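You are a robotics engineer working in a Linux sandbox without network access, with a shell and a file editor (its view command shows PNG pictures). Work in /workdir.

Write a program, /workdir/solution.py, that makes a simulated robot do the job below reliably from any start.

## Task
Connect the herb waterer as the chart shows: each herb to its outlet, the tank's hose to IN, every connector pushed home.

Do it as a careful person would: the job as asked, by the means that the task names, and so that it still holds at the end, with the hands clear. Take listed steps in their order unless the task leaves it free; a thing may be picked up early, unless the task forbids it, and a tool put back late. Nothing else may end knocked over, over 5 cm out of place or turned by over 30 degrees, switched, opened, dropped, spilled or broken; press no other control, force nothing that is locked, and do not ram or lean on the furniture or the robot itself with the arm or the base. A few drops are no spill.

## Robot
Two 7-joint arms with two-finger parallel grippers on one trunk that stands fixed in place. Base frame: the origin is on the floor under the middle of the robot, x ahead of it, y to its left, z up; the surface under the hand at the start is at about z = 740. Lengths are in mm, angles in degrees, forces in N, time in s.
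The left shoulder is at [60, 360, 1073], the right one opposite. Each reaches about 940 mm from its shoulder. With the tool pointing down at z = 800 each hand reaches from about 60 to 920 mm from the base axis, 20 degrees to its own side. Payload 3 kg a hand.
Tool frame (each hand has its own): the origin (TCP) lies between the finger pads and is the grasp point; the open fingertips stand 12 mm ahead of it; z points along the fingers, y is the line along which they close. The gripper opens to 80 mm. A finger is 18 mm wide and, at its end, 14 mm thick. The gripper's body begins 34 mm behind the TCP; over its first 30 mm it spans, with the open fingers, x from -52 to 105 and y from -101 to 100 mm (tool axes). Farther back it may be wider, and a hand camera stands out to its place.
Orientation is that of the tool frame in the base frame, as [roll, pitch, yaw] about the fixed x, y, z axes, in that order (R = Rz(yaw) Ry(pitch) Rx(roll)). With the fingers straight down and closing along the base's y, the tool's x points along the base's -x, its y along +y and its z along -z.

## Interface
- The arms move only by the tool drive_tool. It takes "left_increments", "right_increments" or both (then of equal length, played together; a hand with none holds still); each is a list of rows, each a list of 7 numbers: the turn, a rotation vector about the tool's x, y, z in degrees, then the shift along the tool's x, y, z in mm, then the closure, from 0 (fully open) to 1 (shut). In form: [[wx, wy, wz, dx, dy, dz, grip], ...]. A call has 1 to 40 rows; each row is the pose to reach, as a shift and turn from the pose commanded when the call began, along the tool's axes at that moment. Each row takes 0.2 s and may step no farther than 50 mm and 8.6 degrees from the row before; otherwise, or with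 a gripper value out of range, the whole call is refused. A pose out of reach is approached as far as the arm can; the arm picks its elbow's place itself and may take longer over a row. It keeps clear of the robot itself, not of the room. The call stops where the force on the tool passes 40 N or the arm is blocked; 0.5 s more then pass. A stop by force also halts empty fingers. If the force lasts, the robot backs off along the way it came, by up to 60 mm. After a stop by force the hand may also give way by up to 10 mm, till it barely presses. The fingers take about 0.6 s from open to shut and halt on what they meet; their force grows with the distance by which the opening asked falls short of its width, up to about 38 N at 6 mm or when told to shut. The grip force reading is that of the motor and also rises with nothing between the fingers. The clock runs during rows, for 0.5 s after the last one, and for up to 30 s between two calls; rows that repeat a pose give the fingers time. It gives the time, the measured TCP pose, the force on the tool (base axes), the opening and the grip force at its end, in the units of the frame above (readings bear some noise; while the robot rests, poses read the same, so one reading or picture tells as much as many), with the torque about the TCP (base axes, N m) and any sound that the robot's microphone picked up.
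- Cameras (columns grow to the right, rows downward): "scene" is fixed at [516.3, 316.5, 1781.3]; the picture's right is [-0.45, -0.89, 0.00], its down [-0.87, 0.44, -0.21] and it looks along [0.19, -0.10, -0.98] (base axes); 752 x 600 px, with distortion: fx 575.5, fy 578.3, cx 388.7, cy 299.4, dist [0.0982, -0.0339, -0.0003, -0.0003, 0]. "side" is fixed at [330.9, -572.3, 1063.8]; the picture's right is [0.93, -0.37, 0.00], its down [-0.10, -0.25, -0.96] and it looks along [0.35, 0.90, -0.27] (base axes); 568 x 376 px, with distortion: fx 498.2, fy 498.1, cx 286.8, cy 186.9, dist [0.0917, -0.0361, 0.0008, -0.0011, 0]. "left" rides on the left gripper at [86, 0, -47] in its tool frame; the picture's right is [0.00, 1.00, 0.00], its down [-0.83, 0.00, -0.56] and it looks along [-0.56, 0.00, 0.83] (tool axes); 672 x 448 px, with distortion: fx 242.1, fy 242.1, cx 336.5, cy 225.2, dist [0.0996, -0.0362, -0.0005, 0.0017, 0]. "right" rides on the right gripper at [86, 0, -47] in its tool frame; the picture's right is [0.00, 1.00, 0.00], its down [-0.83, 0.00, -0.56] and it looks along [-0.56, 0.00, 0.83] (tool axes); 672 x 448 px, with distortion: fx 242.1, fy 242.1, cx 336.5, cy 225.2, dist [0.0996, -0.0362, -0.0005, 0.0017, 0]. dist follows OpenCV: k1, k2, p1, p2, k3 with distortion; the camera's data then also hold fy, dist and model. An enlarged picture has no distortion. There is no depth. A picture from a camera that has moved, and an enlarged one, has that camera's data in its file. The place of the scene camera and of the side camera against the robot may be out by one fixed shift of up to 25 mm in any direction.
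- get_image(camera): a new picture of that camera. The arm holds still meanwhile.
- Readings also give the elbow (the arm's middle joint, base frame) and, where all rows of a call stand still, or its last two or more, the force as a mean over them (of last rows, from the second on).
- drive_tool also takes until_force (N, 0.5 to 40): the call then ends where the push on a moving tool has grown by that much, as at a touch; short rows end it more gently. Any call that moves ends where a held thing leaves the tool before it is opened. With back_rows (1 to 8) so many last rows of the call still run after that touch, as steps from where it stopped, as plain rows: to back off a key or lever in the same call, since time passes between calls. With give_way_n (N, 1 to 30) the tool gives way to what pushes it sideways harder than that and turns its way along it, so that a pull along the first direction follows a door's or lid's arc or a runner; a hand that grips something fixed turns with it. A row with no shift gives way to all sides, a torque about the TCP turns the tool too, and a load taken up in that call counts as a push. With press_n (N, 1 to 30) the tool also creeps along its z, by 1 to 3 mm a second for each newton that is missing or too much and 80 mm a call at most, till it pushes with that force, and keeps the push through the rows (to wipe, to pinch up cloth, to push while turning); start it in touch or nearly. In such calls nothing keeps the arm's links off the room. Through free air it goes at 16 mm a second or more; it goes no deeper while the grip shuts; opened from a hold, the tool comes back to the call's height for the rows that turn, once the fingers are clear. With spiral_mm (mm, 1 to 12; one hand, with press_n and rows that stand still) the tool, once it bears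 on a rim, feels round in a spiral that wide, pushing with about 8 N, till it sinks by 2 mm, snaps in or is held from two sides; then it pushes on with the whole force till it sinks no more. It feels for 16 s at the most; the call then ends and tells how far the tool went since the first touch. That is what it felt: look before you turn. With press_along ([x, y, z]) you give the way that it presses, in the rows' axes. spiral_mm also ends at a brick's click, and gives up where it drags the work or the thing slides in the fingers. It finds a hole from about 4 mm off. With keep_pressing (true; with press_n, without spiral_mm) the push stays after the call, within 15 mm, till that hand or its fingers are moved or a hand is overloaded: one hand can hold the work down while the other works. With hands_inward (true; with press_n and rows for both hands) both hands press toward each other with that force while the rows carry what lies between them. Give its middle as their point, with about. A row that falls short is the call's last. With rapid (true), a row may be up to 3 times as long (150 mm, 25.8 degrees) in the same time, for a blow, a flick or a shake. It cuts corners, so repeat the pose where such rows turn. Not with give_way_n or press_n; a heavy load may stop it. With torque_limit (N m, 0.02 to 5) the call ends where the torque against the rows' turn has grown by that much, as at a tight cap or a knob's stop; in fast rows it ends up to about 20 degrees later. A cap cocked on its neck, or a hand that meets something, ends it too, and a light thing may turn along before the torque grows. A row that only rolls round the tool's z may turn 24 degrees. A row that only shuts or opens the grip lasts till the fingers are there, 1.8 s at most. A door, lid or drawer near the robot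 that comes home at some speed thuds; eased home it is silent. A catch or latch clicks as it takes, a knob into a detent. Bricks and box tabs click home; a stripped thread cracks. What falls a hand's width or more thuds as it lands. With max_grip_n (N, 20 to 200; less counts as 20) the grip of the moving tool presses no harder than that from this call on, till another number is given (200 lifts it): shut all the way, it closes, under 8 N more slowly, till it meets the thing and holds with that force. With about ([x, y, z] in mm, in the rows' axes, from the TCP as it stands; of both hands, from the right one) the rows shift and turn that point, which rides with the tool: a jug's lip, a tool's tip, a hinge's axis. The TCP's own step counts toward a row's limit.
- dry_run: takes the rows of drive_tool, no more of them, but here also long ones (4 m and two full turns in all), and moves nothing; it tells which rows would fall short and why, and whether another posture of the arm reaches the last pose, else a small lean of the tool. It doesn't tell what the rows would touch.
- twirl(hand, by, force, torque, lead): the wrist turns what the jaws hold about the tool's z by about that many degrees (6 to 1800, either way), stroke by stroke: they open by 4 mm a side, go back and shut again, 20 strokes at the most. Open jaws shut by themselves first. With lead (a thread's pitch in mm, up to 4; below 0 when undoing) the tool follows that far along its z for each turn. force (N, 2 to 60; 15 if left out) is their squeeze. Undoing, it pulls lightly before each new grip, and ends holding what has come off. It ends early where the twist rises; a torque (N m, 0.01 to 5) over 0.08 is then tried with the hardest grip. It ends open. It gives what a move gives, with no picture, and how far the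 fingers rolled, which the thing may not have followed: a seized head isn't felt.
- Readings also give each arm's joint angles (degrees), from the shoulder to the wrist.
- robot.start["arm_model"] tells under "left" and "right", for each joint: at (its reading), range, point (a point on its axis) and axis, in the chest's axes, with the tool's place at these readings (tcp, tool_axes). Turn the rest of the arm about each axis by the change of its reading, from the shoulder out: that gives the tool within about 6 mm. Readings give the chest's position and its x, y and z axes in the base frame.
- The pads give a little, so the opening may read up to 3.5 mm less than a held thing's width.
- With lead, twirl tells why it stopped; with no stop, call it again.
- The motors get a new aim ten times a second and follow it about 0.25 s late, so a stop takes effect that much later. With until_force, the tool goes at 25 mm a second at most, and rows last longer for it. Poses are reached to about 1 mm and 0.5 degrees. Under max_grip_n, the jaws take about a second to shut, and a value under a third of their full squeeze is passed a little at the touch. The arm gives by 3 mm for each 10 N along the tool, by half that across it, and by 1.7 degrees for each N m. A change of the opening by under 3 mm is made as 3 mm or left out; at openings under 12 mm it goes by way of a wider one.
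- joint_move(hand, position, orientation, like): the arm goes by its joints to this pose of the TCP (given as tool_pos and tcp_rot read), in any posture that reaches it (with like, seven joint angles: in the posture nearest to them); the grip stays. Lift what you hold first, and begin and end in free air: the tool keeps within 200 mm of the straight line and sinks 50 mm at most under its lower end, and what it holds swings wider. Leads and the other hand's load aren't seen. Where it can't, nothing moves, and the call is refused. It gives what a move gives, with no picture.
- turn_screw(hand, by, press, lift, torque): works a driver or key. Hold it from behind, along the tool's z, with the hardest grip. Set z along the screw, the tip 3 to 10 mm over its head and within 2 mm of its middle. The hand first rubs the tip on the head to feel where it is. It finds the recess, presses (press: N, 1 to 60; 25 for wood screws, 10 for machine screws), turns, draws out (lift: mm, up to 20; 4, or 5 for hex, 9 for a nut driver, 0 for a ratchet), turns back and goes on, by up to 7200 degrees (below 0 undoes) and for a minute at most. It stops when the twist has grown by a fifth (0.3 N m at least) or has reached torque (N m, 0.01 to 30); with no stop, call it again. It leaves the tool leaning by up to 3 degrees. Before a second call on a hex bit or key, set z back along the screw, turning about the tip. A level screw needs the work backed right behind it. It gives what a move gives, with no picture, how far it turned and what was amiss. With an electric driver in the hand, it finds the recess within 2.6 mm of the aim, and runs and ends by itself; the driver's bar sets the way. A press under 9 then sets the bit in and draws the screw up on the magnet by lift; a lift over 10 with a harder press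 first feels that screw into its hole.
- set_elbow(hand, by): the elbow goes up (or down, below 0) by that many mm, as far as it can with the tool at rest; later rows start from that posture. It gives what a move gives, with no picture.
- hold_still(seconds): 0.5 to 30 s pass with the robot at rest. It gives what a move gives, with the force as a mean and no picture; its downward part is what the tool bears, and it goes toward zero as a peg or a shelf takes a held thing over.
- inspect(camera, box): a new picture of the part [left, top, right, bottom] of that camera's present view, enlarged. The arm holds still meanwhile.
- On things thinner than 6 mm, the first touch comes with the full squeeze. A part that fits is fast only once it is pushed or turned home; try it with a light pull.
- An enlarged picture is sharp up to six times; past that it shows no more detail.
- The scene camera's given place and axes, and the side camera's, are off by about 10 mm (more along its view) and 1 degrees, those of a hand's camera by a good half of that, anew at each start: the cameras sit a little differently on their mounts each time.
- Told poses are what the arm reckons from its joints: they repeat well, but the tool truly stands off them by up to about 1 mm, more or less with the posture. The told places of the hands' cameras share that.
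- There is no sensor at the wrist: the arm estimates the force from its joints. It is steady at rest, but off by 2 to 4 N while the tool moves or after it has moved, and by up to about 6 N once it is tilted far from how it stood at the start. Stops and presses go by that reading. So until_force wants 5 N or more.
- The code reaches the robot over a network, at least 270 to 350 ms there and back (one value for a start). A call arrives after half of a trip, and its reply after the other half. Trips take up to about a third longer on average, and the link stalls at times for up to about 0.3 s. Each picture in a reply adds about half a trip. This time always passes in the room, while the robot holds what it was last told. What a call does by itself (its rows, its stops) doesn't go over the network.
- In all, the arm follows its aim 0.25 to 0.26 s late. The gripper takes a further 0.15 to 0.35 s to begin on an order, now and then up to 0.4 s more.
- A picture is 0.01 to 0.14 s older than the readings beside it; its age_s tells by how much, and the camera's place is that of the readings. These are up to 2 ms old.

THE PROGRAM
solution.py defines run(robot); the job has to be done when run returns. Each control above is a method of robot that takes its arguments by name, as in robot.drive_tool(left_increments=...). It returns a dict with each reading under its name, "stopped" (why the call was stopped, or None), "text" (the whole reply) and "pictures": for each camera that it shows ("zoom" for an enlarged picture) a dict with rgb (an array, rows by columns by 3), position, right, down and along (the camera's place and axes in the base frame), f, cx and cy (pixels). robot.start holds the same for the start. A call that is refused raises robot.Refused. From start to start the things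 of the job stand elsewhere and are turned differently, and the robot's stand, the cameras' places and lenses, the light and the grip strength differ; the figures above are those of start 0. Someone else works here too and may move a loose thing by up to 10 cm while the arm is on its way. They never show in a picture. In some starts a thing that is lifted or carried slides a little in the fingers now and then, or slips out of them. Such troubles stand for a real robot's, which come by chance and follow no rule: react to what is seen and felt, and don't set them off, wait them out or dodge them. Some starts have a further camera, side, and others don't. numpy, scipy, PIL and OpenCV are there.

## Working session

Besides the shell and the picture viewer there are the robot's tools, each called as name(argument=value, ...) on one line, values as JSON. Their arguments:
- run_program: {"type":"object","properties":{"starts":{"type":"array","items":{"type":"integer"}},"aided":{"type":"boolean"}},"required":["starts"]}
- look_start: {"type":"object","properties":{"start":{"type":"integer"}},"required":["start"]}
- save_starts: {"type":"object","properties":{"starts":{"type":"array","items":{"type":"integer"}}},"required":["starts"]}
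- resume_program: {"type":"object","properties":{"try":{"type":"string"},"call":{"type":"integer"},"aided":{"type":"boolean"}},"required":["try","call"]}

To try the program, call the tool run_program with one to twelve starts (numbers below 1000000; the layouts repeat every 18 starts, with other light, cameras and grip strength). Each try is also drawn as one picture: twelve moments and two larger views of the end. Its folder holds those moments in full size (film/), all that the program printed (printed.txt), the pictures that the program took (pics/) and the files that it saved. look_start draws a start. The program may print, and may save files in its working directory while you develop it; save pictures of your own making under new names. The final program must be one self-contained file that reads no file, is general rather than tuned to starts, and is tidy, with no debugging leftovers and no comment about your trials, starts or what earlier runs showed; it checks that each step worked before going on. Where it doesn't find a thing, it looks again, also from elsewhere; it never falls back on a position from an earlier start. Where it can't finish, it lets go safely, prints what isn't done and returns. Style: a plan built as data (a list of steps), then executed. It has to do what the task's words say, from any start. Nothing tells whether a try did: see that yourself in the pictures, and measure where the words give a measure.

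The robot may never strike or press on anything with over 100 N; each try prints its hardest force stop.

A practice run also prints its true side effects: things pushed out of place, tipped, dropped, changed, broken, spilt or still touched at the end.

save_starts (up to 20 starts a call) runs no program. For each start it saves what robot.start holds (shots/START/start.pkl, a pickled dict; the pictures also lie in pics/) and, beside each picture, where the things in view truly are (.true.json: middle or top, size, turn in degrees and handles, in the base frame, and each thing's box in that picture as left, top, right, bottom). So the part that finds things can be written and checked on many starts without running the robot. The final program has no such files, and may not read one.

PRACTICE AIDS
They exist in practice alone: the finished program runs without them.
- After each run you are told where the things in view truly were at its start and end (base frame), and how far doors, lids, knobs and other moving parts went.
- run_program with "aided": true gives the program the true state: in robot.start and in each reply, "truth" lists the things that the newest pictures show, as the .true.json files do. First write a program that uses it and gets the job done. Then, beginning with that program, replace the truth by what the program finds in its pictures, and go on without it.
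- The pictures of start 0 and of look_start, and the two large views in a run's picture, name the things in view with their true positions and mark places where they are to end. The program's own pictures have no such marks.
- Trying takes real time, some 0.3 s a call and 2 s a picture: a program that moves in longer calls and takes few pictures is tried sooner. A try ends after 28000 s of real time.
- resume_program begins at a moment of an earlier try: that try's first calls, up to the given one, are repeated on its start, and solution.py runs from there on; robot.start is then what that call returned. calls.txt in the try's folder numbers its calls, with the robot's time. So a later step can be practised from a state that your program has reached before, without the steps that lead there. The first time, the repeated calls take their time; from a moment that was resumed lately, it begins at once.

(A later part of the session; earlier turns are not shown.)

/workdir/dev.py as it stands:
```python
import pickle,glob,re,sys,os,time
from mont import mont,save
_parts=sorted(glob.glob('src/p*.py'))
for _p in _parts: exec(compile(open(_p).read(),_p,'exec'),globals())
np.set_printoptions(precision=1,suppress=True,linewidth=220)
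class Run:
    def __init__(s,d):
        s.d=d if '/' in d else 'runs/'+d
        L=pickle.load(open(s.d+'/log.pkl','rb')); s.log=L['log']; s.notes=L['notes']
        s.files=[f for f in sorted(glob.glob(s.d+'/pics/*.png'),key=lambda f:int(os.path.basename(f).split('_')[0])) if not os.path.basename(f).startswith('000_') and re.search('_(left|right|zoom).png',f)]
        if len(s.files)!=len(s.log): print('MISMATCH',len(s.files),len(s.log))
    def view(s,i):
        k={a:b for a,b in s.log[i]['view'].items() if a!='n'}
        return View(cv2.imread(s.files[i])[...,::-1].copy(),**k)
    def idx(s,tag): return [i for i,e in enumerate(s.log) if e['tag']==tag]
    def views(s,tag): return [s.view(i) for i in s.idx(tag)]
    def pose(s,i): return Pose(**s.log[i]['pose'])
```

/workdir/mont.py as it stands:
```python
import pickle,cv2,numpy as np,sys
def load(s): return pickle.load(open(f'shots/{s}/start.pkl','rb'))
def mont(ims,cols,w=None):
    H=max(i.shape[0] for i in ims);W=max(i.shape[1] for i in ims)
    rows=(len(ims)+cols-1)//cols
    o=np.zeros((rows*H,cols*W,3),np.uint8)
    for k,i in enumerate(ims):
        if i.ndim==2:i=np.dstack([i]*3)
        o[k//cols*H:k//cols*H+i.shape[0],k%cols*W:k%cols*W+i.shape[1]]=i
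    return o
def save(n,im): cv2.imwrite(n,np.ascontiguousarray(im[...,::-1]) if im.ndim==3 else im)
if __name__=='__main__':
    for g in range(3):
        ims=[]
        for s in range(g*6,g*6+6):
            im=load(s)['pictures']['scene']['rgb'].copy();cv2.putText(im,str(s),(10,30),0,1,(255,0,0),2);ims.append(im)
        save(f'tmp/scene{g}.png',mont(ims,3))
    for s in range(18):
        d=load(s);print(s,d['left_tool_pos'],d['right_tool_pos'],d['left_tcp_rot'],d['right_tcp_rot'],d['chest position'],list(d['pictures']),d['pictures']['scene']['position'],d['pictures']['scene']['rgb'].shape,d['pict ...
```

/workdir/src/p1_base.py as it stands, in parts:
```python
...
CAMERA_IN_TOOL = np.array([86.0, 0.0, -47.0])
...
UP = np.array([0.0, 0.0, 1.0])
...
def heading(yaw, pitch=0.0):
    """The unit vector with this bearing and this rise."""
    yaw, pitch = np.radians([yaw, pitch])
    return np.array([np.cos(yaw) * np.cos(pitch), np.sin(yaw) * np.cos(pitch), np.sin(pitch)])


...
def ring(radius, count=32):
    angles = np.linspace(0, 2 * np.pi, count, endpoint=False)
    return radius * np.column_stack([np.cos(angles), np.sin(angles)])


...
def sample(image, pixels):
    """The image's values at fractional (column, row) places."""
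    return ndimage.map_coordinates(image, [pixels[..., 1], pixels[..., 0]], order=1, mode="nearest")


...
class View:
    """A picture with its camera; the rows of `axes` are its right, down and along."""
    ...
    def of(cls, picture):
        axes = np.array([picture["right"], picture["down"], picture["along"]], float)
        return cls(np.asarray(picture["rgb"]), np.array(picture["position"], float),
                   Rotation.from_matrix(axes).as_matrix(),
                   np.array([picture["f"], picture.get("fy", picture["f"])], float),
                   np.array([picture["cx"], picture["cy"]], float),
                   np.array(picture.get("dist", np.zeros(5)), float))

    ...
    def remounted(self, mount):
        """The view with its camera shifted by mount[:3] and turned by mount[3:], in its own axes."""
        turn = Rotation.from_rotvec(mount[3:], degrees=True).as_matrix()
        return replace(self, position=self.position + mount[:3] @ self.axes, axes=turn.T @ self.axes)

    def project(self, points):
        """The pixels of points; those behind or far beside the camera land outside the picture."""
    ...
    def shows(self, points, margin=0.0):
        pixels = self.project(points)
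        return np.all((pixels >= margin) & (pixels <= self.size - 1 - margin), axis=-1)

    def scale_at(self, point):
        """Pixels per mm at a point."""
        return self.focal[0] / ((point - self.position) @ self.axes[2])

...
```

View /workdir/tmp/a.png

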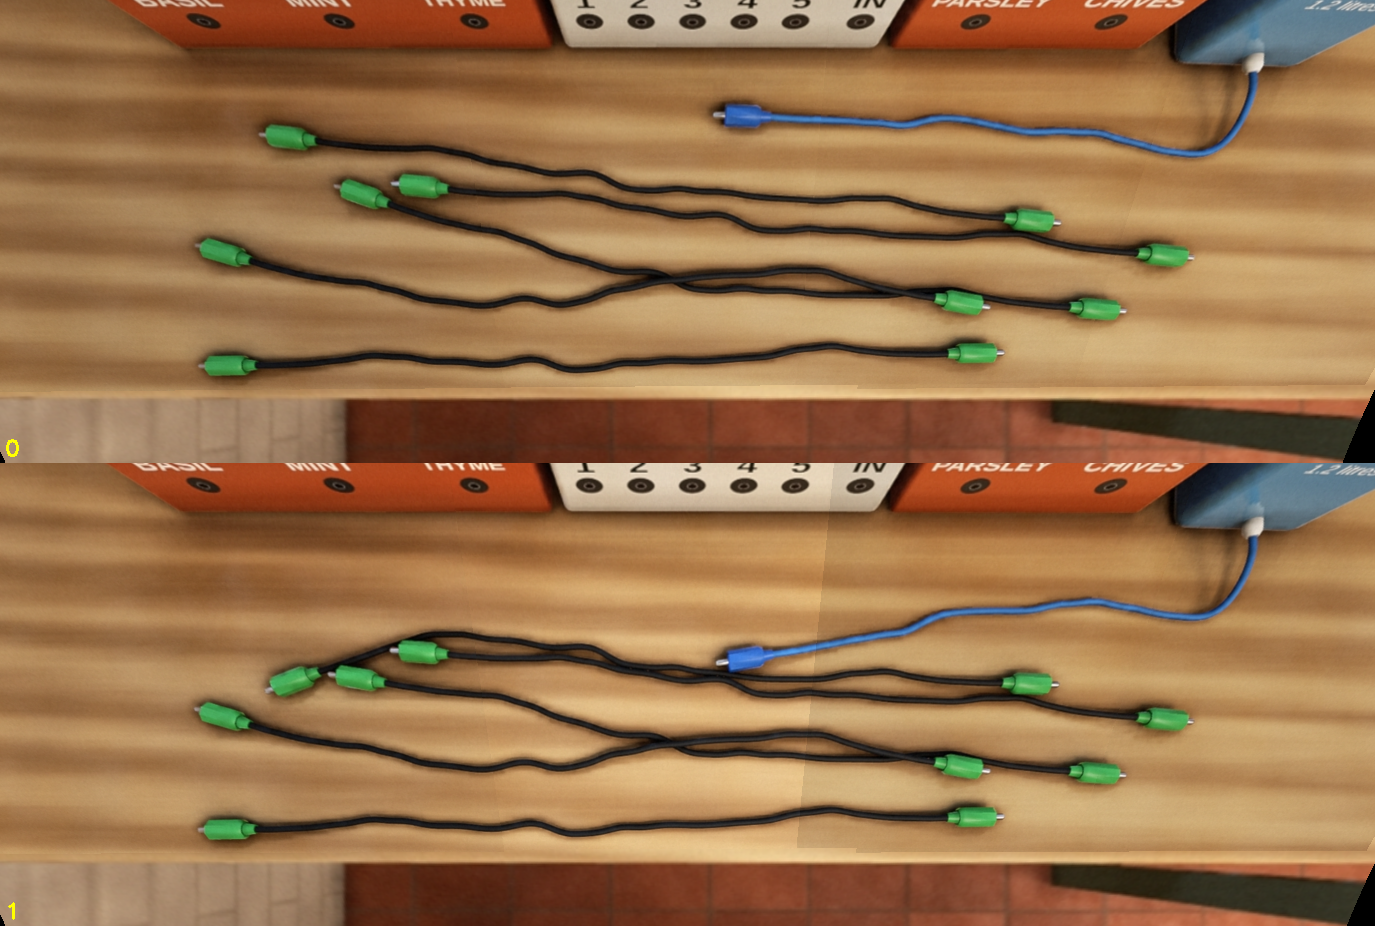

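```bash
cd /workdir; cat > src/p4_conn.py <<'E'


# -------------------------------------------------------------- connectors

# A connector's outline as (place along its axis, half its width): an eight-sided body and a boot.
BODY = [(-14.0, 6.0), (-11.0, 7.5), (13.0, 7.5), (14.0, 7.0)]
BOOT = [(-22.5, 3.6), (-14.0, 5.0)]
FRONT, TAIL, PIN_LENGTH, HALF_WIDTH = 14.0, -22.5, 8.0, 7.5
TUBE_RADIUS = 3.0


@dataclass(eq=False)
class Connector:
    """The pose of a connector: the middle of its body and the way its pin points."""
    colour: str
    position: np.ndarray
    yaw: float
    pitch: float = 0.0
    roll: float = 0.0

    @property
    def axis(self):
        return heading(self.yaw, self.pitch)

    def point(self, along):
        return self.position + along * self.axis

    def hulls(self):
        """The corners of the body and those of the boot."""
        turn = Rotation.from_euler("ZYX", [self.yaw, -self.pitch, self.roll + 22.5], degrees=True).as_matrix()
        octagon = ring(1 / np.cos(np.pi / 8), 8)
        return [self.position + np.vstack([np.column_stack([np.full(8, along), half * octagon])
                                           for along, half in part]) @ turn.T for part in (BODY, BOOT)]


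def tint(rgb, colour):
    """How green or blue each pixel is: above 0 on a connector of that colour."""
    red, green, blue = np.moveaxis(rgb.astype(np.float32), -1, 0)
    if colour == "green":
        return (green - np.maximum(red, blue)) / (green + 40) - 0.06
    return (blue - np.maximum(red, 0.9 * green)) / (blue + 40) - 0.2


def outlines(connector, view):
    """The convex outlines of body and boot in a picture, as corners and outward normals."""
    result = []
    for hull in connector.hulls():
        pixels = view.project(hull)
        corners = pixels[cv2.convexHull(pixels.astype(np.float32), returnPoints=False)[:, 0]]
        sides = np.roll(corners, -1, axis=0) - corners
        result.append((corners, sides[:, ::-1] * [1, -1] / np.maximum(np.linalg.norm(sides, axis=1), 1e-9)[:, None]))
    return result


def outside_by(shapes, pixels):
    """How far pixels lie outside the outlines; below 0 inside."""
    return np.min([(pixels @ normals.T - (corners * normals).sum(axis=1)).max(axis=1)
                   for corners, normals in shapes], axis=0)


def find_edges(connector, view, tints, reach):
    """Where the colour really ends near the connector's outline, which of these places border on
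    something dark that may hide it, and how many places were tried."""
    scale, shapes = view.scale_at(connector.position), outlines(connector, view)
    points, normals = [], []
    for corners, outward in shapes:
        for start, end, normal in zip(corners, np.roll(corners, -1, axis=0), outward):
            count = int(np.linalg.norm(end - start) / scale + 0.5)
            points += [start + (end - start) * (k + 0.5) / count for k in range(count)]
            normals += [normal] * count
    points, normals = np.array(points), np.array(normals)
    free = outside_by(shapes, points) > -0.1 * scale
    points, normals = points[free], normals[free]
    offsets = np.linspace(-reach, reach, 41) * scale
    profiles = sample(tints, points[:, None] + offsets[None, :, None] * normals[:, None])
    ends = (profiles[:, :-1] > 0) & (profiles[:, 1:] <= 0)
    nearest = np.where(ends, np.abs(offsets[:-1]), np.inf).argmin(axis=1)
    each = np.arange(len(points))
    before, after = profiles[each, nearest], profiles[each, nearest + 1]
    shift = offsets[nearest] + (offsets[1] - offsets[0]) * before / np.maximum(before - after, 1e-6)
    edges = points + shift[:, None] * normals
    kept = ends.any(axis=1) & np.all((edges > 2) & (edges < view.size - 3), axis=1)
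    value = view.rgb.max(axis=2)
    beyond = sample(value, edges + normals * max(scale, 2.5))
    within = np.median(sample(value, edges - normals * 1.5 * scale))
    return edges[kept], (beyond < 0.45 * within)[kept], len(points)


def fit_connector(guess, views, slack, reach=4.0):
    """The connector's pose that fits its outline in the views, and the part of the outline that
    agrees. `slack` tells how far it may be from the guess: along and across its axis, in height,
    and in yaw, pitch and roll."""
    ahead = heading(guess.yaw)
    frame = np.array([ahead, np.cross(UP, ahead), UP])

    def moved(change):
        return Connector(guess.colour, guess.position + change[:3] @ frame,
                         *(np.array([guess.yaw, guess.pitch, guess.roll]) + change[3:]))

    views = [view for view in views if view.shows(guess.position)]
    if not views:
        return guess, 0.0
    tints = [tint(cv2.GaussianBlur(view.rgb, (0, 0), 0.7), guess.colour) for view in views]
    change, agreeing = np.zeros(6), 0.0
    for width in (reach, reach, 2.0, 1.5):
        found = [find_edges(moved(change), view, image, width) for view, image in zip(views, tints)]

        def misses(trial, found=found):
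            parts = []
            for view, (edges, hidden, _) in zip(views, found):
                miss = outside_by(outlines(moved(trial), view), edges) / view.scale_at(guess.position)
                parts.append(np.where(hidden & (miss < 0), 0.15 * miss, miss))
            return np.concatenate(parts)

        change = least_squares(lambda trial: np.concatenate([misses(trial), 0.5 * trial / slack]), change,
                               loss="soft_l1", f_scale=0.3, x_scale=[1, 1, 1, 4, 4, 8], max_nfev=12).x
        agreeing = np.sum(np.abs(misses(change)) < 0.8) / sum(tried for *_, tried in found)
    return moved(change), float(agreeing)
E
cat > t1.py <<'E'
from dev import *
import dev
np.set_printoptions(precision=2)
L=pickle.load(open('runs/004_start0/log.pkl','rb'))
m=np.array([8.9,-5.2,-3.4,-0.3,0.3,-0.1])
def V(i):
    e=L[i];v=View.of(e['pic']);R=Rotation.from_euler('xyz',e['r']['left_tcp_rot'],degrees=True).as_matrix()
    v.position=np.array(e['r']['left_tool_pos'])+R@CAMERA_IN_TOOL
    return v.remounted(m)
def draw(v,c):
    im=v.rgb.copy()
    for k,_ in outlines(c,v): cv2.polylines(im,[np.int32(k*16)],True,(255,0,255),1,cv2.LINE_AA,4)
    for s in (FRONT,FRONT+PIN_LENGTH): cv2.circle(im,np.int32(v.project(c.point(s))),2,(255,255,0),-1)
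    return im
vs=[V(i) for i in (3,5,7)]
g=Connector('green',np.array([615,597,747.5]),76)
t=time.time();c,q=fit_connector(g,vs,np.array([5,5,3,15,5,10.]));print(c,q,time.time()-t)
# dims
T=[tint(cv2.GaussianBlur(v.rgb,(0,0),.7),'green') for v in vs]
F=[find_edges(c,v,t,1.5) for v,t in zip(vs,T)]
def f(x):
    dev.BODY=[(x[6],x[7]),(x[8],x[9]),(x[10],x[9]),(14,x[11])];dev.BOOT=[(x[12],x[13]),(x[6],x[14])]
    k=Connector('green',x[:3],*x[3:6]);o=[]
    for v,(e,h,_) in zip(vs,F):
        d=outside_by(outlines(k,v),e)/v.scale_at(k.position);o.append(np.where(h&(d<0),.15*d,d))
    return np.concatenate(o+[.02*(x-x0)])
x0=np.r_[c.position,c.yaw,c.pitch,c.roll,-14,6,-11,7.5,13,7,-22.5,3.6,5]
r=least_squares(f,x0,loss='soft_l1',f_scale=.2);print(r.x,r.fun.std());f(r.x)
c=Connector('green',r.x[:3],*r.x[3:6])
ims=[draw(v,c) for v in vs]
for i,p,y in ((11,[615,596,747.5],76),(13,[701,484.7,792.5],0),(17,[735.7,483.5,780],0)):
    k,q=fit_connector(Connector('green',np.array(p,float),y),[V(i)],np.array([5,1,4,2,10,5.]));print(k,q,L[i]['r']['left_tool_pos']);ims.append(draw(V(i),k))
save('tmp/a.png',mont(ims,3))
E
python3 t1.py
```

```text
Connector(colour='green', position=array([615.26, 595.26, 748.51]), yaw=np.float64(73.49312284616451), pitch=np.float64(-1.1829514645883923), roll=np.float64(-6.270322113734355)) 0.8377358490566038 0.44167351722717285
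[615.22 595.22 748.98  73.64  -0.82  -6.96 -13.78   6.34 -12.65   7.47  11.39   6.71 -21.92   3.68   4.4 ] 0.3879648536360937
Connector(colour='green', position=array([613.75, 594.  , 748.47]), yaw=np.float64(76.58487175719145), pitch=np.float64(-0.7886486233204901), roll=np.float64(-0.15001108987374026)) 0.8225806451612904 [615.1, 594.9, 754.9]
Connector(colour='green', position=array([701.55, 485.72, 792.84]), yaw=np.float64(0.9913488475547089), pitch=np.float64(-1.5444060885295217), roll=np.float64(-1.139127081664181)) 0.8412698412698413 [701.0, 484.7, 799.6]
Connector(colour='green', position=array([735.25, 484.64, 780.65]), yaw=np.float64(1.8355000623227804), pitch=np.float64(0.47883691385929683), roll=np.float64(-3.7113830310699734)) 0.890625 [734.7, 483.5, 786.8]
```

View /workdir/tmp/a.png

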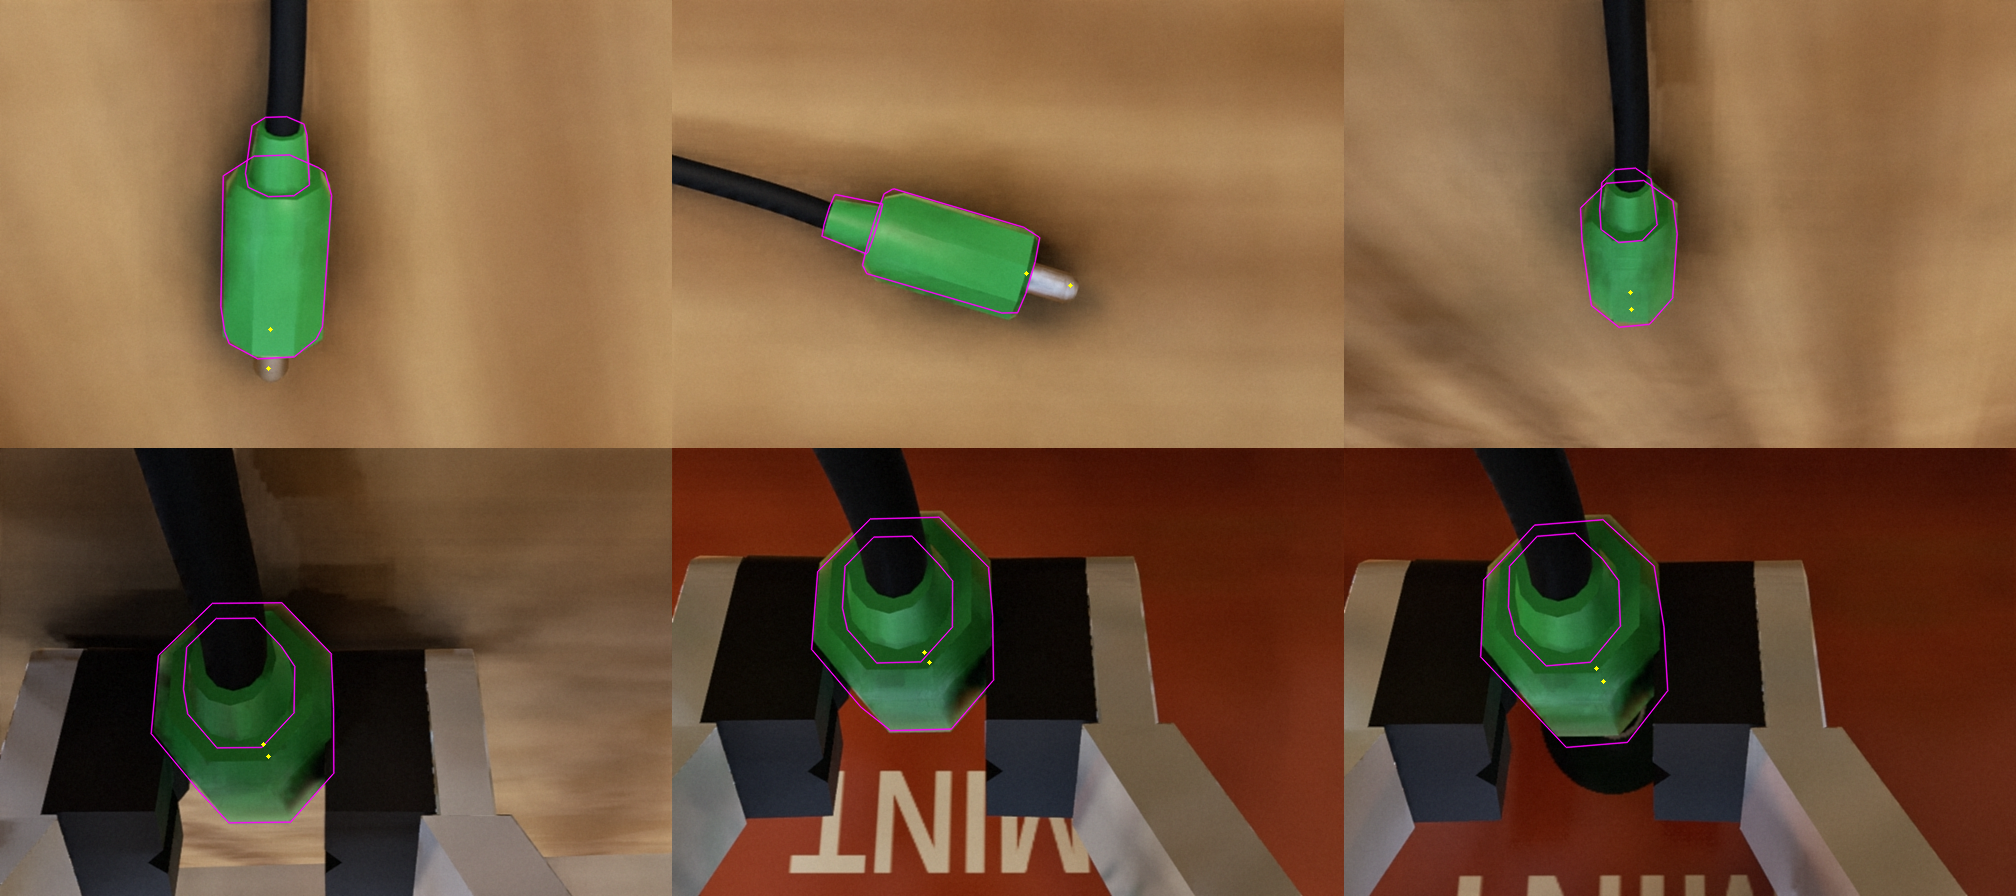

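```bash
cd /workdir; ls; ls src runs; cat src/p1_base.py
```

```text
dev.py
ex.py
ex0.py
exlib.py
geo.py
lg.py
mm.py
mont.py
pics
runs
shots
solution.py
src
start0
sv.py
t1.py
t2.py
tmp
runs:
002_start0
003_start0
004_start0
005_start0
006_start12
006_start9
007_start12
008_start0

src:
dev_head.py
p1_base.py
p2_row.py
p4_conn.py
"""Connects the herb waterer as its chart shows.

The hand cameras find the sockets and are calibrated on them, and the chart is
read against the labels over the sockets. That gives the plan: one step for
each connector. Every step surveys the table, traces the tubes, takes a
connector, pushes it home and checks that it sits.

Lengths are in mm, angles in degrees, forces in N.
"""
from dataclasses import dataclass, field, replace

import cv2
import numpy as np
from scipy import ndimage
from scipy.optimize import least_squares, linear_sum_assignment
from scipy.spatial.transform import Rotation

# The robot.
SHOULDER = {"left": np.array([60.0, 360.0, 1073.0]), "right": np.array([60.0, -360.0, 1073.0])}
SIDE = {"left": 1.0, "right": -1.0}
CAMERA_IN_TOOL = np.array([86.0, 0.0, -47.0])
FULL_OPENING = 80.0
NOMINAL_TABLE = 740.0

# The equipment.
SOCKET_COUNT = 11
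SOCKET_HEIGHT = 40.0
SOCKET_RADIUS = 10.0

UP = np.array([0.0, 0.0, 1.0])


class Trouble(Exception):
    """An action did not work out; the message tells what was seen or felt."""


def unit(vector):
    return vector / np.linalg.norm(vector, axis=-1, keepdims=True)


def wrap(angle):
    return (angle + 180.0) % 360.0 - 180.0


def heading(yaw, pitch=0.0):
    """The unit vector with this bearing and this rise."""
    yaw, pitch = np.radians([yaw, pitch])
    return np.array([np.cos(yaw) * np.cos(pitch), np.sin(yaw) * np.cos(pitch), np.sin(pitch)])


def bearing(vector):
    return float(np.degrees(np.arctan2(vector[1], vector[0])))


def ring(radius, count=32):
    angles = np.linspace(0, 2 * np.pi, count, endpoint=False)
    return radius * np.column_stack([np.cos(angles), np.sin(angles)])


def disc_kernel(radius):
    size = 2 * int(round(radius)) + 1
    return cv2.getStructuringElement(cv2.MORPH_ELLIPSE, (size, size))


def sample(image, pixels):
    """The image's values at fractional (column, row) places."""
    return ndimage.map_coordinates(image, [pixels[..., 1], pixels[..., 0]], order=1, mode="nearest")


# ---------------------------------------------------------------- pictures

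@dataclass
class View:
    """A picture with its camera; the rows of `axes` are its right, down and along."""
    rgb: np.ndarray
    position: np.ndarray
    axes: np.ndarray
    focal: np.ndarray
    centre: np.ndarray
    distortion: np.ndarray

    @classmethod
    def of(cls, picture):
        axes = np.array([picture["right"], picture["down"], picture["along"]], float)
        return cls(np.asarray(picture["rgb"]), np.array(picture["position"], float),
                   Rotation.from_matrix(axes).as_matrix(),
                   np.array([picture["f"], picture.get("fy", picture["f"])], float),
                   np.array([picture["cx"], picture["cy"]], float),
                   np.array(picture.get("dist", np.zeros(5)), float))

    @property
    def size(self):
        return np.array(self.rgb.shape[1::-1])

    def remounted(self, mount):
        """The view with its camera shifted by mount[:3] and turned by mount[3:], in its own axes."""
        turn = Rotation.from_rotvec(mount[3:], degrees=True).as_matrix()
        return replace(self, position=self.position + mount[:3] @ self.axes, axes=turn.T @ self.axes)

    def project(self, points):
        """The pixels of points; those behind or far beside the camera land outside the picture."""
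        local = (np.asarray(points, float) - self.position) @ self.axes.T
        x, y = np.moveaxis(local[..., :2] / np.maximum(local[..., 2:], 1.0), -1, 0)
        k1, k2, p1, p2, k3 = self.distortion
        r2 = np.minimum(x * x + y * y, 2.6)
        gain = 1 + r2 * (k1 + r2 * (k2 + r2 * k3))
        bent = np.stack([x * gain + 2 * p1 * x * y + p2 * (r2 + 2 * x * x),
                         y * gain + 2 * p2 * x * y + p1 * (r2 + 2 * y * y)], -1)
        return np.where(local[..., 2:] > 1.0, bent * self.focal + self.centre, -1e4)

    def rays(self, pixels):
        flat = ((np.asarray(pixels, float) - self.centre) / self.focal).reshape(-1, 1, 2)
        flat = cv2.undistortPoints(flat, np.eye(3), self.distortion).reshape(-1, 2)
        rays = unit(np.column_stack([flat, np.ones(len(flat))]) @ self.axes)
        return rays.reshape(np.shape(pixels)[:-1] + (3,))

    def on_plane(self, pixels, point, normal=UP):
        rays = self.rays(pixels)
        return self.position + rays * ((point - self.position) @ normal / (rays @ normal))[..., None]

    def shows(self, points, margin=0.0):
        pixels = self.project(points)
        return np.all((pixels >= margin) & (pixels <= self.size - 1 - margin), axis=-1)

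    def scale_at(self, point):
        """Pixels per mm at a point."""
        return self.focal[0] / ((point - self.position) @ self.axes[2])

    def resample(self, grid):
        """The picture's colours at a grid of points."""
        pixels = self.project(grid).astype(np.float32)
        return cv2.remap(self.rgb, pixels[..., 0], pixels[..., 1], cv2.INTER_LINEAR)


def plane_grid(origin, right, down, width, height, step):
    """The points of an image that lies in a plane, with `origin` at its top left."""
    across, along = np.arange(0, width, step), np.arange(0, height, step)
    return origin + across[None, :, None] * right + along[:, None, None] * down


def mosaic(views, grid):
    """The colours at a grid of points, each from the last view that shows it, and where any does."""
    image = np.zeros(grid.shape, np.uint8)
    seen = np.zeros(grid.shape[:2], bool)
    for view in views:
        shown = view.shows(grid, 1.0)
        image[shown] = view.resample(grid)[shown]
        seen |= shown
    return image, seen


# -------------------------------------------------------------------- arms

@dataclass
class Pose:
    """A place of the tool. With all angles 0 the fingers point down and the camera looks along x;
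    tilt swings the fingers the way that the camera looks, and roll leans the hand sideways."""
    position: np.ndarray
    yaw: float = 0.0
    tilt: float = 0.0
    roll: float = 0.0

    @property
    def angles(self):
        return np.array([self.yaw, self.tilt, self.roll])

    @property
    def axes(self):
        turn = Rotation.from_euler("ZXY", [self.yaw, self.roll, -self.tilt], degrees=True)
        return turn.as_matrix() @ np.diag([-1.0, 1.0, -1.0])

    def shifted(self, by):
        return replace(self, position=self.position + by)

    def at_height(self, z):
        return self.shifted((z - self.position[2]) * UP)

    def toward(self, other, part):
        return Pose(self.position + part * (other.position - self.position),
                    *(self.angles + part * (other.angles - self.angles)))

    def to_base(self, points):
        return self.position + np.asarray(points) @ self.axes.T

    def to_tool(self, points):
        return (np.asarray(points) - self.position) @ self.axes


class Link:
    """The robot and its latest readings."""

    def __init__(self, robot):
        self.robot = robot
        self.readings = dict(robot.start)

    def call(self, control, **arguments):
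        try:
            reply = getattr(self.robot, control)(**arguments)
        except self.robot.Refused as refusal:
            raise Trouble(f"the robot refused {control}: {refusal}") from refusal
        self.readings.update(reply)
        return reply


class Arm:
    """One arm with its gripper and its camera."""

    def __init__(self, link, name):
        self.link, self.name = link, name
        self.side = SIDE[name]
        self.asked_opening = self.opening
        self.mount = np.zeros(6)
        self.last_yaw = 0.0

    @property
    def pose(self):
        axes = Rotation.from_euler("xyz", self.reading("tcp_rot"), degrees=True).as_matrix()
        yaw, roll, lean = Rotation.from_matrix(axes @ np.diag([-1.0, 1.0, -1.0])).as_euler("ZXY", degrees=True)
        return Pose(self.reading("tool_pos"), self.last_yaw + wrap(yaw - self.last_yaw), -lean, roll)

    @property
    def opening(self):
        return float(self.reading("opening"))

    @property
    def force(self):
        return self.reading("force")

    def reading(self, what):
        return np.array(self.link.readings[f"{self.name}_{what}"], float)

    def play(self, poses, **options):
        """Drives through poses, one a row, and tells why it stopped early, if it did."""
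        for first in range(0, len(poses), 40):
            start, rows = self.pose, []
            for pose in poses[first:first + 40]:
                turn = Rotation.from_matrix(start.axes.T @ pose.axes).as_rotvec(degrees=True)
                row = [*turn, *start.to_tool(pose.position), np.clip(1 - self.asked_opening / FULL_OPENING, 0, 1)]
                rows.append([float(value) for value in row])
            reply = self.link.call("drive_tool", **{f"{self.name}_increments": rows}, **options)
            self.last_yaw = min(poses[first:first + 40],
                                key=lambda pose: abs(wrap(pose.yaw - self.pose.yaw))).yaw
            if reply["stopped"]:
                return reply["stopped"]
        return None

    def glide(self, *waypoints, speed=200.0, **options):
        """Goes through waypoints, easing in and out, and tells why it stopped early, if it did."""
        path = [self.pose, *waypoints]
        rows_for = [max(np.linalg.norm(b.position - a.position) / (0.2 * speed),
                        np.linalg.norm(b.angles - a.angles) / 7.0, 1e-3) for a, b in zip(path, path[1:])]
        marks = np.concatenate([[0.0], np.cumsum(rows_for)])
        pace = np.ones(int(np.ceil(marks[-1])) + 1)
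        pace[[0, -1]] = 0.5
        poses = []
        for mark in np.cumsum(pace) / pace.sum() * marks[-1]:
            leg = min(np.searchsorted(marks, mark) - 1, len(rows_for) - 1)
            poses.append(path[leg].toward(path[leg + 1], (mark - marks[leg]) / rows_for[leg]))
        return self.play(poses + poses[-1:], **options)

    def move(self, *waypoints, speed=200.0, **options):
        """Glides through free air and makes sure of having arrived."""
        stopped = self.glide(*waypoints, speed=speed, **options)
        if stopped:
            raise Trouble(f"the {self.name} hand was stopped: {stopped}")
        if not self.is_at(waypoints[-1], 3.0):
            self.glide(waypoints[-1], speed=speed / 2, **options)
        if not self.is_at(waypoints[-1], 5.0):
            raise Trouble(f"the {self.name} hand does not reach {np.round(waypoints[-1].position)}")

    def settle(self, pose, **options):
        """Moves to a pose and takes out what error is left."""
        self.move(pose, speed=80.0, **options)
        if not self.is_at(pose, 0.4):
            self.play([pose] * 3)

    def is_at(self, pose, tolerance):
        now = self.pose
        return (np.linalg.norm(now.position - pose.position) < tolerance
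                and np.linalg.norm(now.angles - pose.angles) < max(tolerance, 1.0))

    def set_opening(self, opening):
        self.asked_opening = opening
        self.play([self.pose] * 3)

    def corrected(self, picture):
        """A picture of this hand's camera, placed by the tool's reading and the calibrated mount."""
        view = View.of(picture)
        return replace(view, position=self.pose.to_base(CAMERA_IN_TOOL)).remounted(self.mount)

    def look(self):
        return self.corrected(self.link.call("get_image", camera=self.name)["pictures"][self.name])

    def look_in_box(self, middle, zoom, size):
        """An enlarged picture round a pixel of the full picture, which has this size."""
        half = size / zoom / 2
        middle = np.clip(middle, half, size - half)
        box = [int(round(value)) for value in (*(middle - half), *(middle + half))]
        return self.corrected(self.link.call("inspect", camera=self.name, box=box)["pictures"]["zoom"])
```

```bash
cd /workdir; cat src/p2_row.py src/p4_conn.py
```

```text
# ----------------------------------------------------------------- sockets

@dataclass
class Row:
    """The sockets, from left to right, on the common front of the pots and the waterer."""
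    sockets: np.ndarray

    def __post_init__(self):
        self.middle = self.sockets.mean(axis=0)
        along = np.linalg.svd((self.sockets - self.middle)[:, :2], full_matrices=False)[2][0]
        self.left = np.append(along, 0.0) * np.sign(along[1])
        self.inward = np.cross(self.left, UP)
        self.yaw = bearing(self.inward)
        self.table = float(np.median(self.sockets[:, 2])) - SOCKET_HEIGHT

    def point(self, out, along, height):
        """The point so far out from the front, left of the row's middle and over the table."""
        foot = np.append(self.middle[:2], self.table)
        return foot - out * self.inward + along * self.left + height * UP

    def measure(self, points):
        """The inverse of `point`."""
        return (np.asarray(points) - self.point(0, 0, 0)) @ np.array([-self.inward, self.left, UP]).T


def spot_sockets(view):
    """Rough places of the dark discs that stand upright at the sockets' height."""
    value = cv2.GaussianBlur(view.rgb.max(axis=2), (0, 0), 0.7)
    surround = cv2.morphologyEx(value, cv2.MORPH_CLOSE, disc_kernel(view.focal[0] / 25))
    contours, _ = cv2.findContours((value < 0.55 * surround).astype(np.uint8), cv2.RETR_LIST, cv2.CHAIN_APPROX_NONE)
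    level = (NOMINAL_TABLE + SOCKET_HEIGHT) * UP
    found = []
    for contour in contours:
        pixels = contour[:, 0].astype(float)
        if len(pixels) < 16 or view.rays(pixels)[:, 2].max() > -0.2:
            continue
        middle, (short, long), _ = cv2.fitEllipse(contour)
        if not abs(cv2.contourArea(contour) / max(np.pi * short * long / 4, 1.0) - 1) < 0.08:
            continue
        place = view.on_plane(np.array(middle), level)
        rim = view.on_plane(pixels, place, heading(0.0))
        radii = np.linalg.norm(rim - place, axis=1)
        if 7.5 < radii.mean() < 11.5 and radii.std() < 1.8:
            found.append(place)
    return found


def longest_line(points):
    """Of these points those on the best-filled line across the robot's front, merged, left to right."""
    merged = []
    for point in points:
        if all(np.linalg.norm(point - other) > 20 for other in merged):
            merged.append(point)
    merged, best = np.array(merged).reshape(-1, 3), np.zeros((0, 3))
    for a in merged:
        for b in merged:
            if b[1] - a[1] > max(100.0, 1.5 * abs(b[0] - a[0])):
                near = np.abs((merged - a) @ np.cross(unit(b - a), UP)) < 10
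                if near.sum() > len(best):
                    best = merged[near]
    return best[np.argsort(-best[:, 1])]


def measure_socket(view, row, guess, search=14.0, least_rim=0.85):
    """The middle of the socket near `guess`, on the plane of the front, or None if it is not in plain sight."""
    if not view.shows(guess, 8.0) or unit(guess - view.position) @ row.inward < 0.4:
        return None
    reach, step = SOCKET_RADIUS + 4.0, 0.5
    half = reach + search
    grid = plane_grid(guess + half * (row.left + UP), -row.left, -UP, 2 * half + step, 2 * half + step, step)
    patch = view.resample(grid).max(axis=2).astype(np.float32)
    offsets = np.arange(-reach, reach + step / 2, step)
    template = (np.hypot(*np.meshgrid(offsets, offsets)) > SOCKET_RADIUS).astype(np.float32)
    _, match, _, (column, line) = cv2.minMaxLoc(cv2.matchTemplate(patch, template, cv2.TM_CCOEFF_NORMED))
    if match < 0.55:
        return None
    middle = grid[line + len(offsets) // 2, column + len(offsets) // 2]
    value = view.rgb.max(axis=2).astype(np.float32)
    spokes = ring(1.0, 48)
    radii = np.arange(6.5, 13.45, 0.1)
    for _ in range(2):
        points = middle + radii[None, :, None] * (spokes @ [row.left, UP])[:, None]
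        profiles = sample(value, view.project(points))
        inner, outer = profiles[:, :12].mean(axis=1), profiles[:, -12:].mean(axis=1)
        rise = np.maximum(outer - inner, 1.0)
        edges = radii[-1] + 0.05 - 0.1 * np.clip((profiles - inner[:, None]) / rise[:, None], 0, 1).sum(axis=1)
        good = (rise > 0.6 * np.percentile(rise, 70)) & view.shows(points[:, -1])
        terms = np.column_stack([np.ones(len(spokes)), spokes])
        for limit in (1.0, 0.6):
            if good.mean() < least_rim:
                return None
            circle = np.linalg.lstsq(terms[good], edges[good], rcond=None)[0]
            good &= np.abs(terms @ circle - edges) < limit
        middle = middle + circle[1:] @ [row.left, UP]
    return middle if good.mean() >= least_rim and abs(circle[0] - SOCKET_RADIUS) < 1.5 else None


def adjust_bundle(row, views):
    """Fits the sockets' places and the cameras' mounts to the views, a list for each hand."""
    hands = list(views)
    mounts, sockets = np.zeros((len(hands), 6)), row.sockets
    for _ in range(3):
        row, sightings = Row(sockets), []
        for hand, mount in enumerate(mounts):
            for view in views[hands[hand]]:
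                mounted = view.remounted(mount)
                found = [(index, measure_socket(mounted, row, socket)) for index, socket in enumerate(sockets)]
                found = [(index, place) for index, place in found if place is not None]
                if found:
                    indices, places = zip(*found)
                    sightings.append((hand, view, list(indices), unit(np.array(places) - mounted.position) @ mounted.axes.T))

        def errors(values, start=sockets, sightings=sightings):
            trial_mounts, trial = values[:mounts.size].reshape(-1, 6), values[mounts.size:].reshape(-1, 3)
            misses = [0.01 * (trial - start).ravel(), (trial_mounts * [0.02, 0.02, 0.02, 0.2, 0.2, 0.2]).ravel()]
            for hand, view, indices, rays in sightings:
                mounted = view.remounted(trial_mounts[hand])
                misses.append(np.cross((trial[indices] - mounted.position) @ mounted.axes.T, rays).ravel())
            return np.concatenate(misses)

        fit = least_squares(errors, np.concatenate([mounts.ravel(), sockets.ravel()]), loss="soft_l1", f_scale=0.5)
        mounts, sockets = fit.x[:mounts.size].reshape(-1, 6), fit.x[mounts.size:].reshape(-1, 3)
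    counts = np.bincount([index for sighting in sightings for index in sighting[2]], minlength=len(sockets))
    fewest_views = min(sum(sighting[0] == hand for sighting in sightings) for hand in range(len(hands)))
    if counts.min() < 2 or fewest_views < 5 or np.sqrt(np.mean(fit.fun ** 2)) > 1.0:
        raise Trouble("the views of the sockets do not agree")
    return Row(sockets), dict(zip(hands, mounts))


# -------------------------------------------------------------- connectors

# A connector's outline as (place along its axis, half its width): an eight-sided body and a boot.
BODY = [(-14.0, 6.0), (-11.0, 7.5), (13.0, 7.5), (14.0, 7.0)]
BOOT = [(-22.5, 3.6), (-14.0, 5.0)]
FRONT, TAIL, PIN_LENGTH, HALF_WIDTH = 14.0, -22.5, 8.0, 7.5
TUBE_RADIUS = 3.0


@dataclass(eq=False)
class Connector:
    """The pose of a connector: the middle of its body and the way its pin points."""
    colour: str
    position: np.ndarray
    yaw: float
    pitch: float = 0.0
    roll: float = 0.0

    @property
    def axis(self):
        return heading(self.yaw, self.pitch)

    def point(self, along):
        return self.position + along * self.axis

    def hulls(self):
        """The corners of the body and those of the boot."""
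        turn = Rotation.from_euler("ZYX", [self.yaw, -self.pitch, self.roll + 22.5], degrees=True).as_matrix()
        octagon = ring(1 / np.cos(np.pi / 8), 8)
        return [self.position + np.vstack([np.column_stack([np.full(8, along), half * octagon])
                                           for along, half in part]) @ turn.T for part in (BODY, BOOT)]


def tint(rgb, colour):
    """How green or blue each pixel is: above 0 on a connector of that colour."""
    red, green, blue = np.moveaxis(rgb.astype(np.float32), -1, 0)
    if colour == "green":
        return (green - np.maximum(red, blue)) / (green + 40) - 0.06
    return (blue - np.maximum(red, 0.9 * green)) / (blue + 40) - 0.2


def outlines(connector, view):
    """The convex outlines of body and boot in a picture, as corners and outward normals."""
    result = []
    for hull in connector.hulls():
        pixels = view.project(hull)
        corners = pixels[cv2.convexHull(pixels.astype(np.float32), returnPoints=False)[:, 0]]
        sides = np.roll(corners, -1, axis=0) - corners
        result.append((corners, sides[:, ::-1] * [1, -1] / np.maximum(np.linalg.norm(sides, axis=1), 1e-9)[:, None]))
    return result


def outside_by(shapes, pixels):
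    """How far pixels lie outside the outlines; below 0 inside."""
    return np.min([(pixels @ normals.T - (corners * normals).sum(axis=1)).max(axis=1)
                   for corners, normals in shapes], axis=0)


def find_edges(connector, view, tints, reach):
    """Where the colour really ends near the connector's outline, which of these places border on
    something dark that may hide it, and how many places were tried."""
    scale, shapes = view.scale_at(connector.position), outlines(connector, view)
    points, normals = [], []
    for corners, outward in shapes:
        for start, end, normal in zip(corners, np.roll(corners, -1, axis=0), outward):
            count = int(np.linalg.norm(end - start) / scale + 0.5)
            points += [start + (end - start) * (k + 0.5) / count for k in range(count)]
            normals += [normal] * count
    points, normals = np.array(points), np.array(normals)
    free = outside_by(shapes, points) > -0.1 * scale
    points, normals = points[free], normals[free]
    offsets = np.linspace(-reach, reach, 41) * scale
    profiles = sample(tints, points[:, None] + offsets[None, :, None] * normals[:, None])
    ends = (profiles[:, :-1] > 0) & (profiles[:, 1:] <= 0)
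    nearest = np.where(ends, np.abs(offsets[:-1]), np.inf).argmin(axis=1)
    each = np.arange(len(points))
    before, after = profiles[each, nearest], profiles[each, nearest + 1]
    shift = offsets[nearest] + (offsets[1] - offsets[0]) * before / np.maximum(before - after, 1e-6)
    edges = points + shift[:, None] * normals
    kept = ends.any(axis=1) & np.all((edges > 2) & (edges < view.size - 3), axis=1)
    value = view.rgb.max(axis=2)
    beyond = sample(value, edges + normals * max(scale, 2.5))
    within = np.median(sample(value, edges - normals * 1.5 * scale))
    return edges[kept], (beyond < 0.45 * within)[kept], len(points)


def fit_connector(guess, views, slack, reach=4.0):
    """The connector's pose that fits its outline in the views, and the part of the outline that
    agrees. `slack` tells how far it may be from the guess: along and across its axis, in height,
    and in yaw, pitch and roll."""
    ahead = heading(guess.yaw)
    frame = np.array([ahead, np.cross(UP, ahead), UP])

    def moved(change):
        return Connector(guess.colour, guess.position + change[:3] @ frame,
                         *(np.array([guess.yaw, guess.pitch, guess.roll]) + change[3:]))

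    views = [view for view in views if view.shows(guess.position)]
    if not views:
        return guess, 0.0
    tints = [tint(cv2.GaussianBlur(view.rgb, (0, 0), 0.7), guess.colour) for view in views]
    change, agreeing = np.zeros(6), 0.0
    for width in (reach, reach, 2.0, 1.5):
        found = [find_edges(moved(change), view, image, width) for view, image in zip(views, tints)]

        def misses(trial, found=found):
            parts = []
            for view, (edges, hidden, _) in zip(views, found):
                miss = outside_by(outlines(moved(trial), view), edges) / view.scale_at(guess.position)
                parts.append(np.where(hidden & (miss < 0), 0.15 * miss, miss))
            return np.concatenate(parts)

        change = least_squares(lambda trial: np.concatenate([misses(trial), 0.5 * trial / slack]), change,
                               loss="soft_l1", f_scale=0.3, x_scale=[1, 1, 1, 4, 4, 8], max_nfev=12).x
        agreeing = np.sum(np.abs(misses(change)) < 0.8) / sum(tried for *_, tried in found)
    return moved(change), float(agreeing)
```

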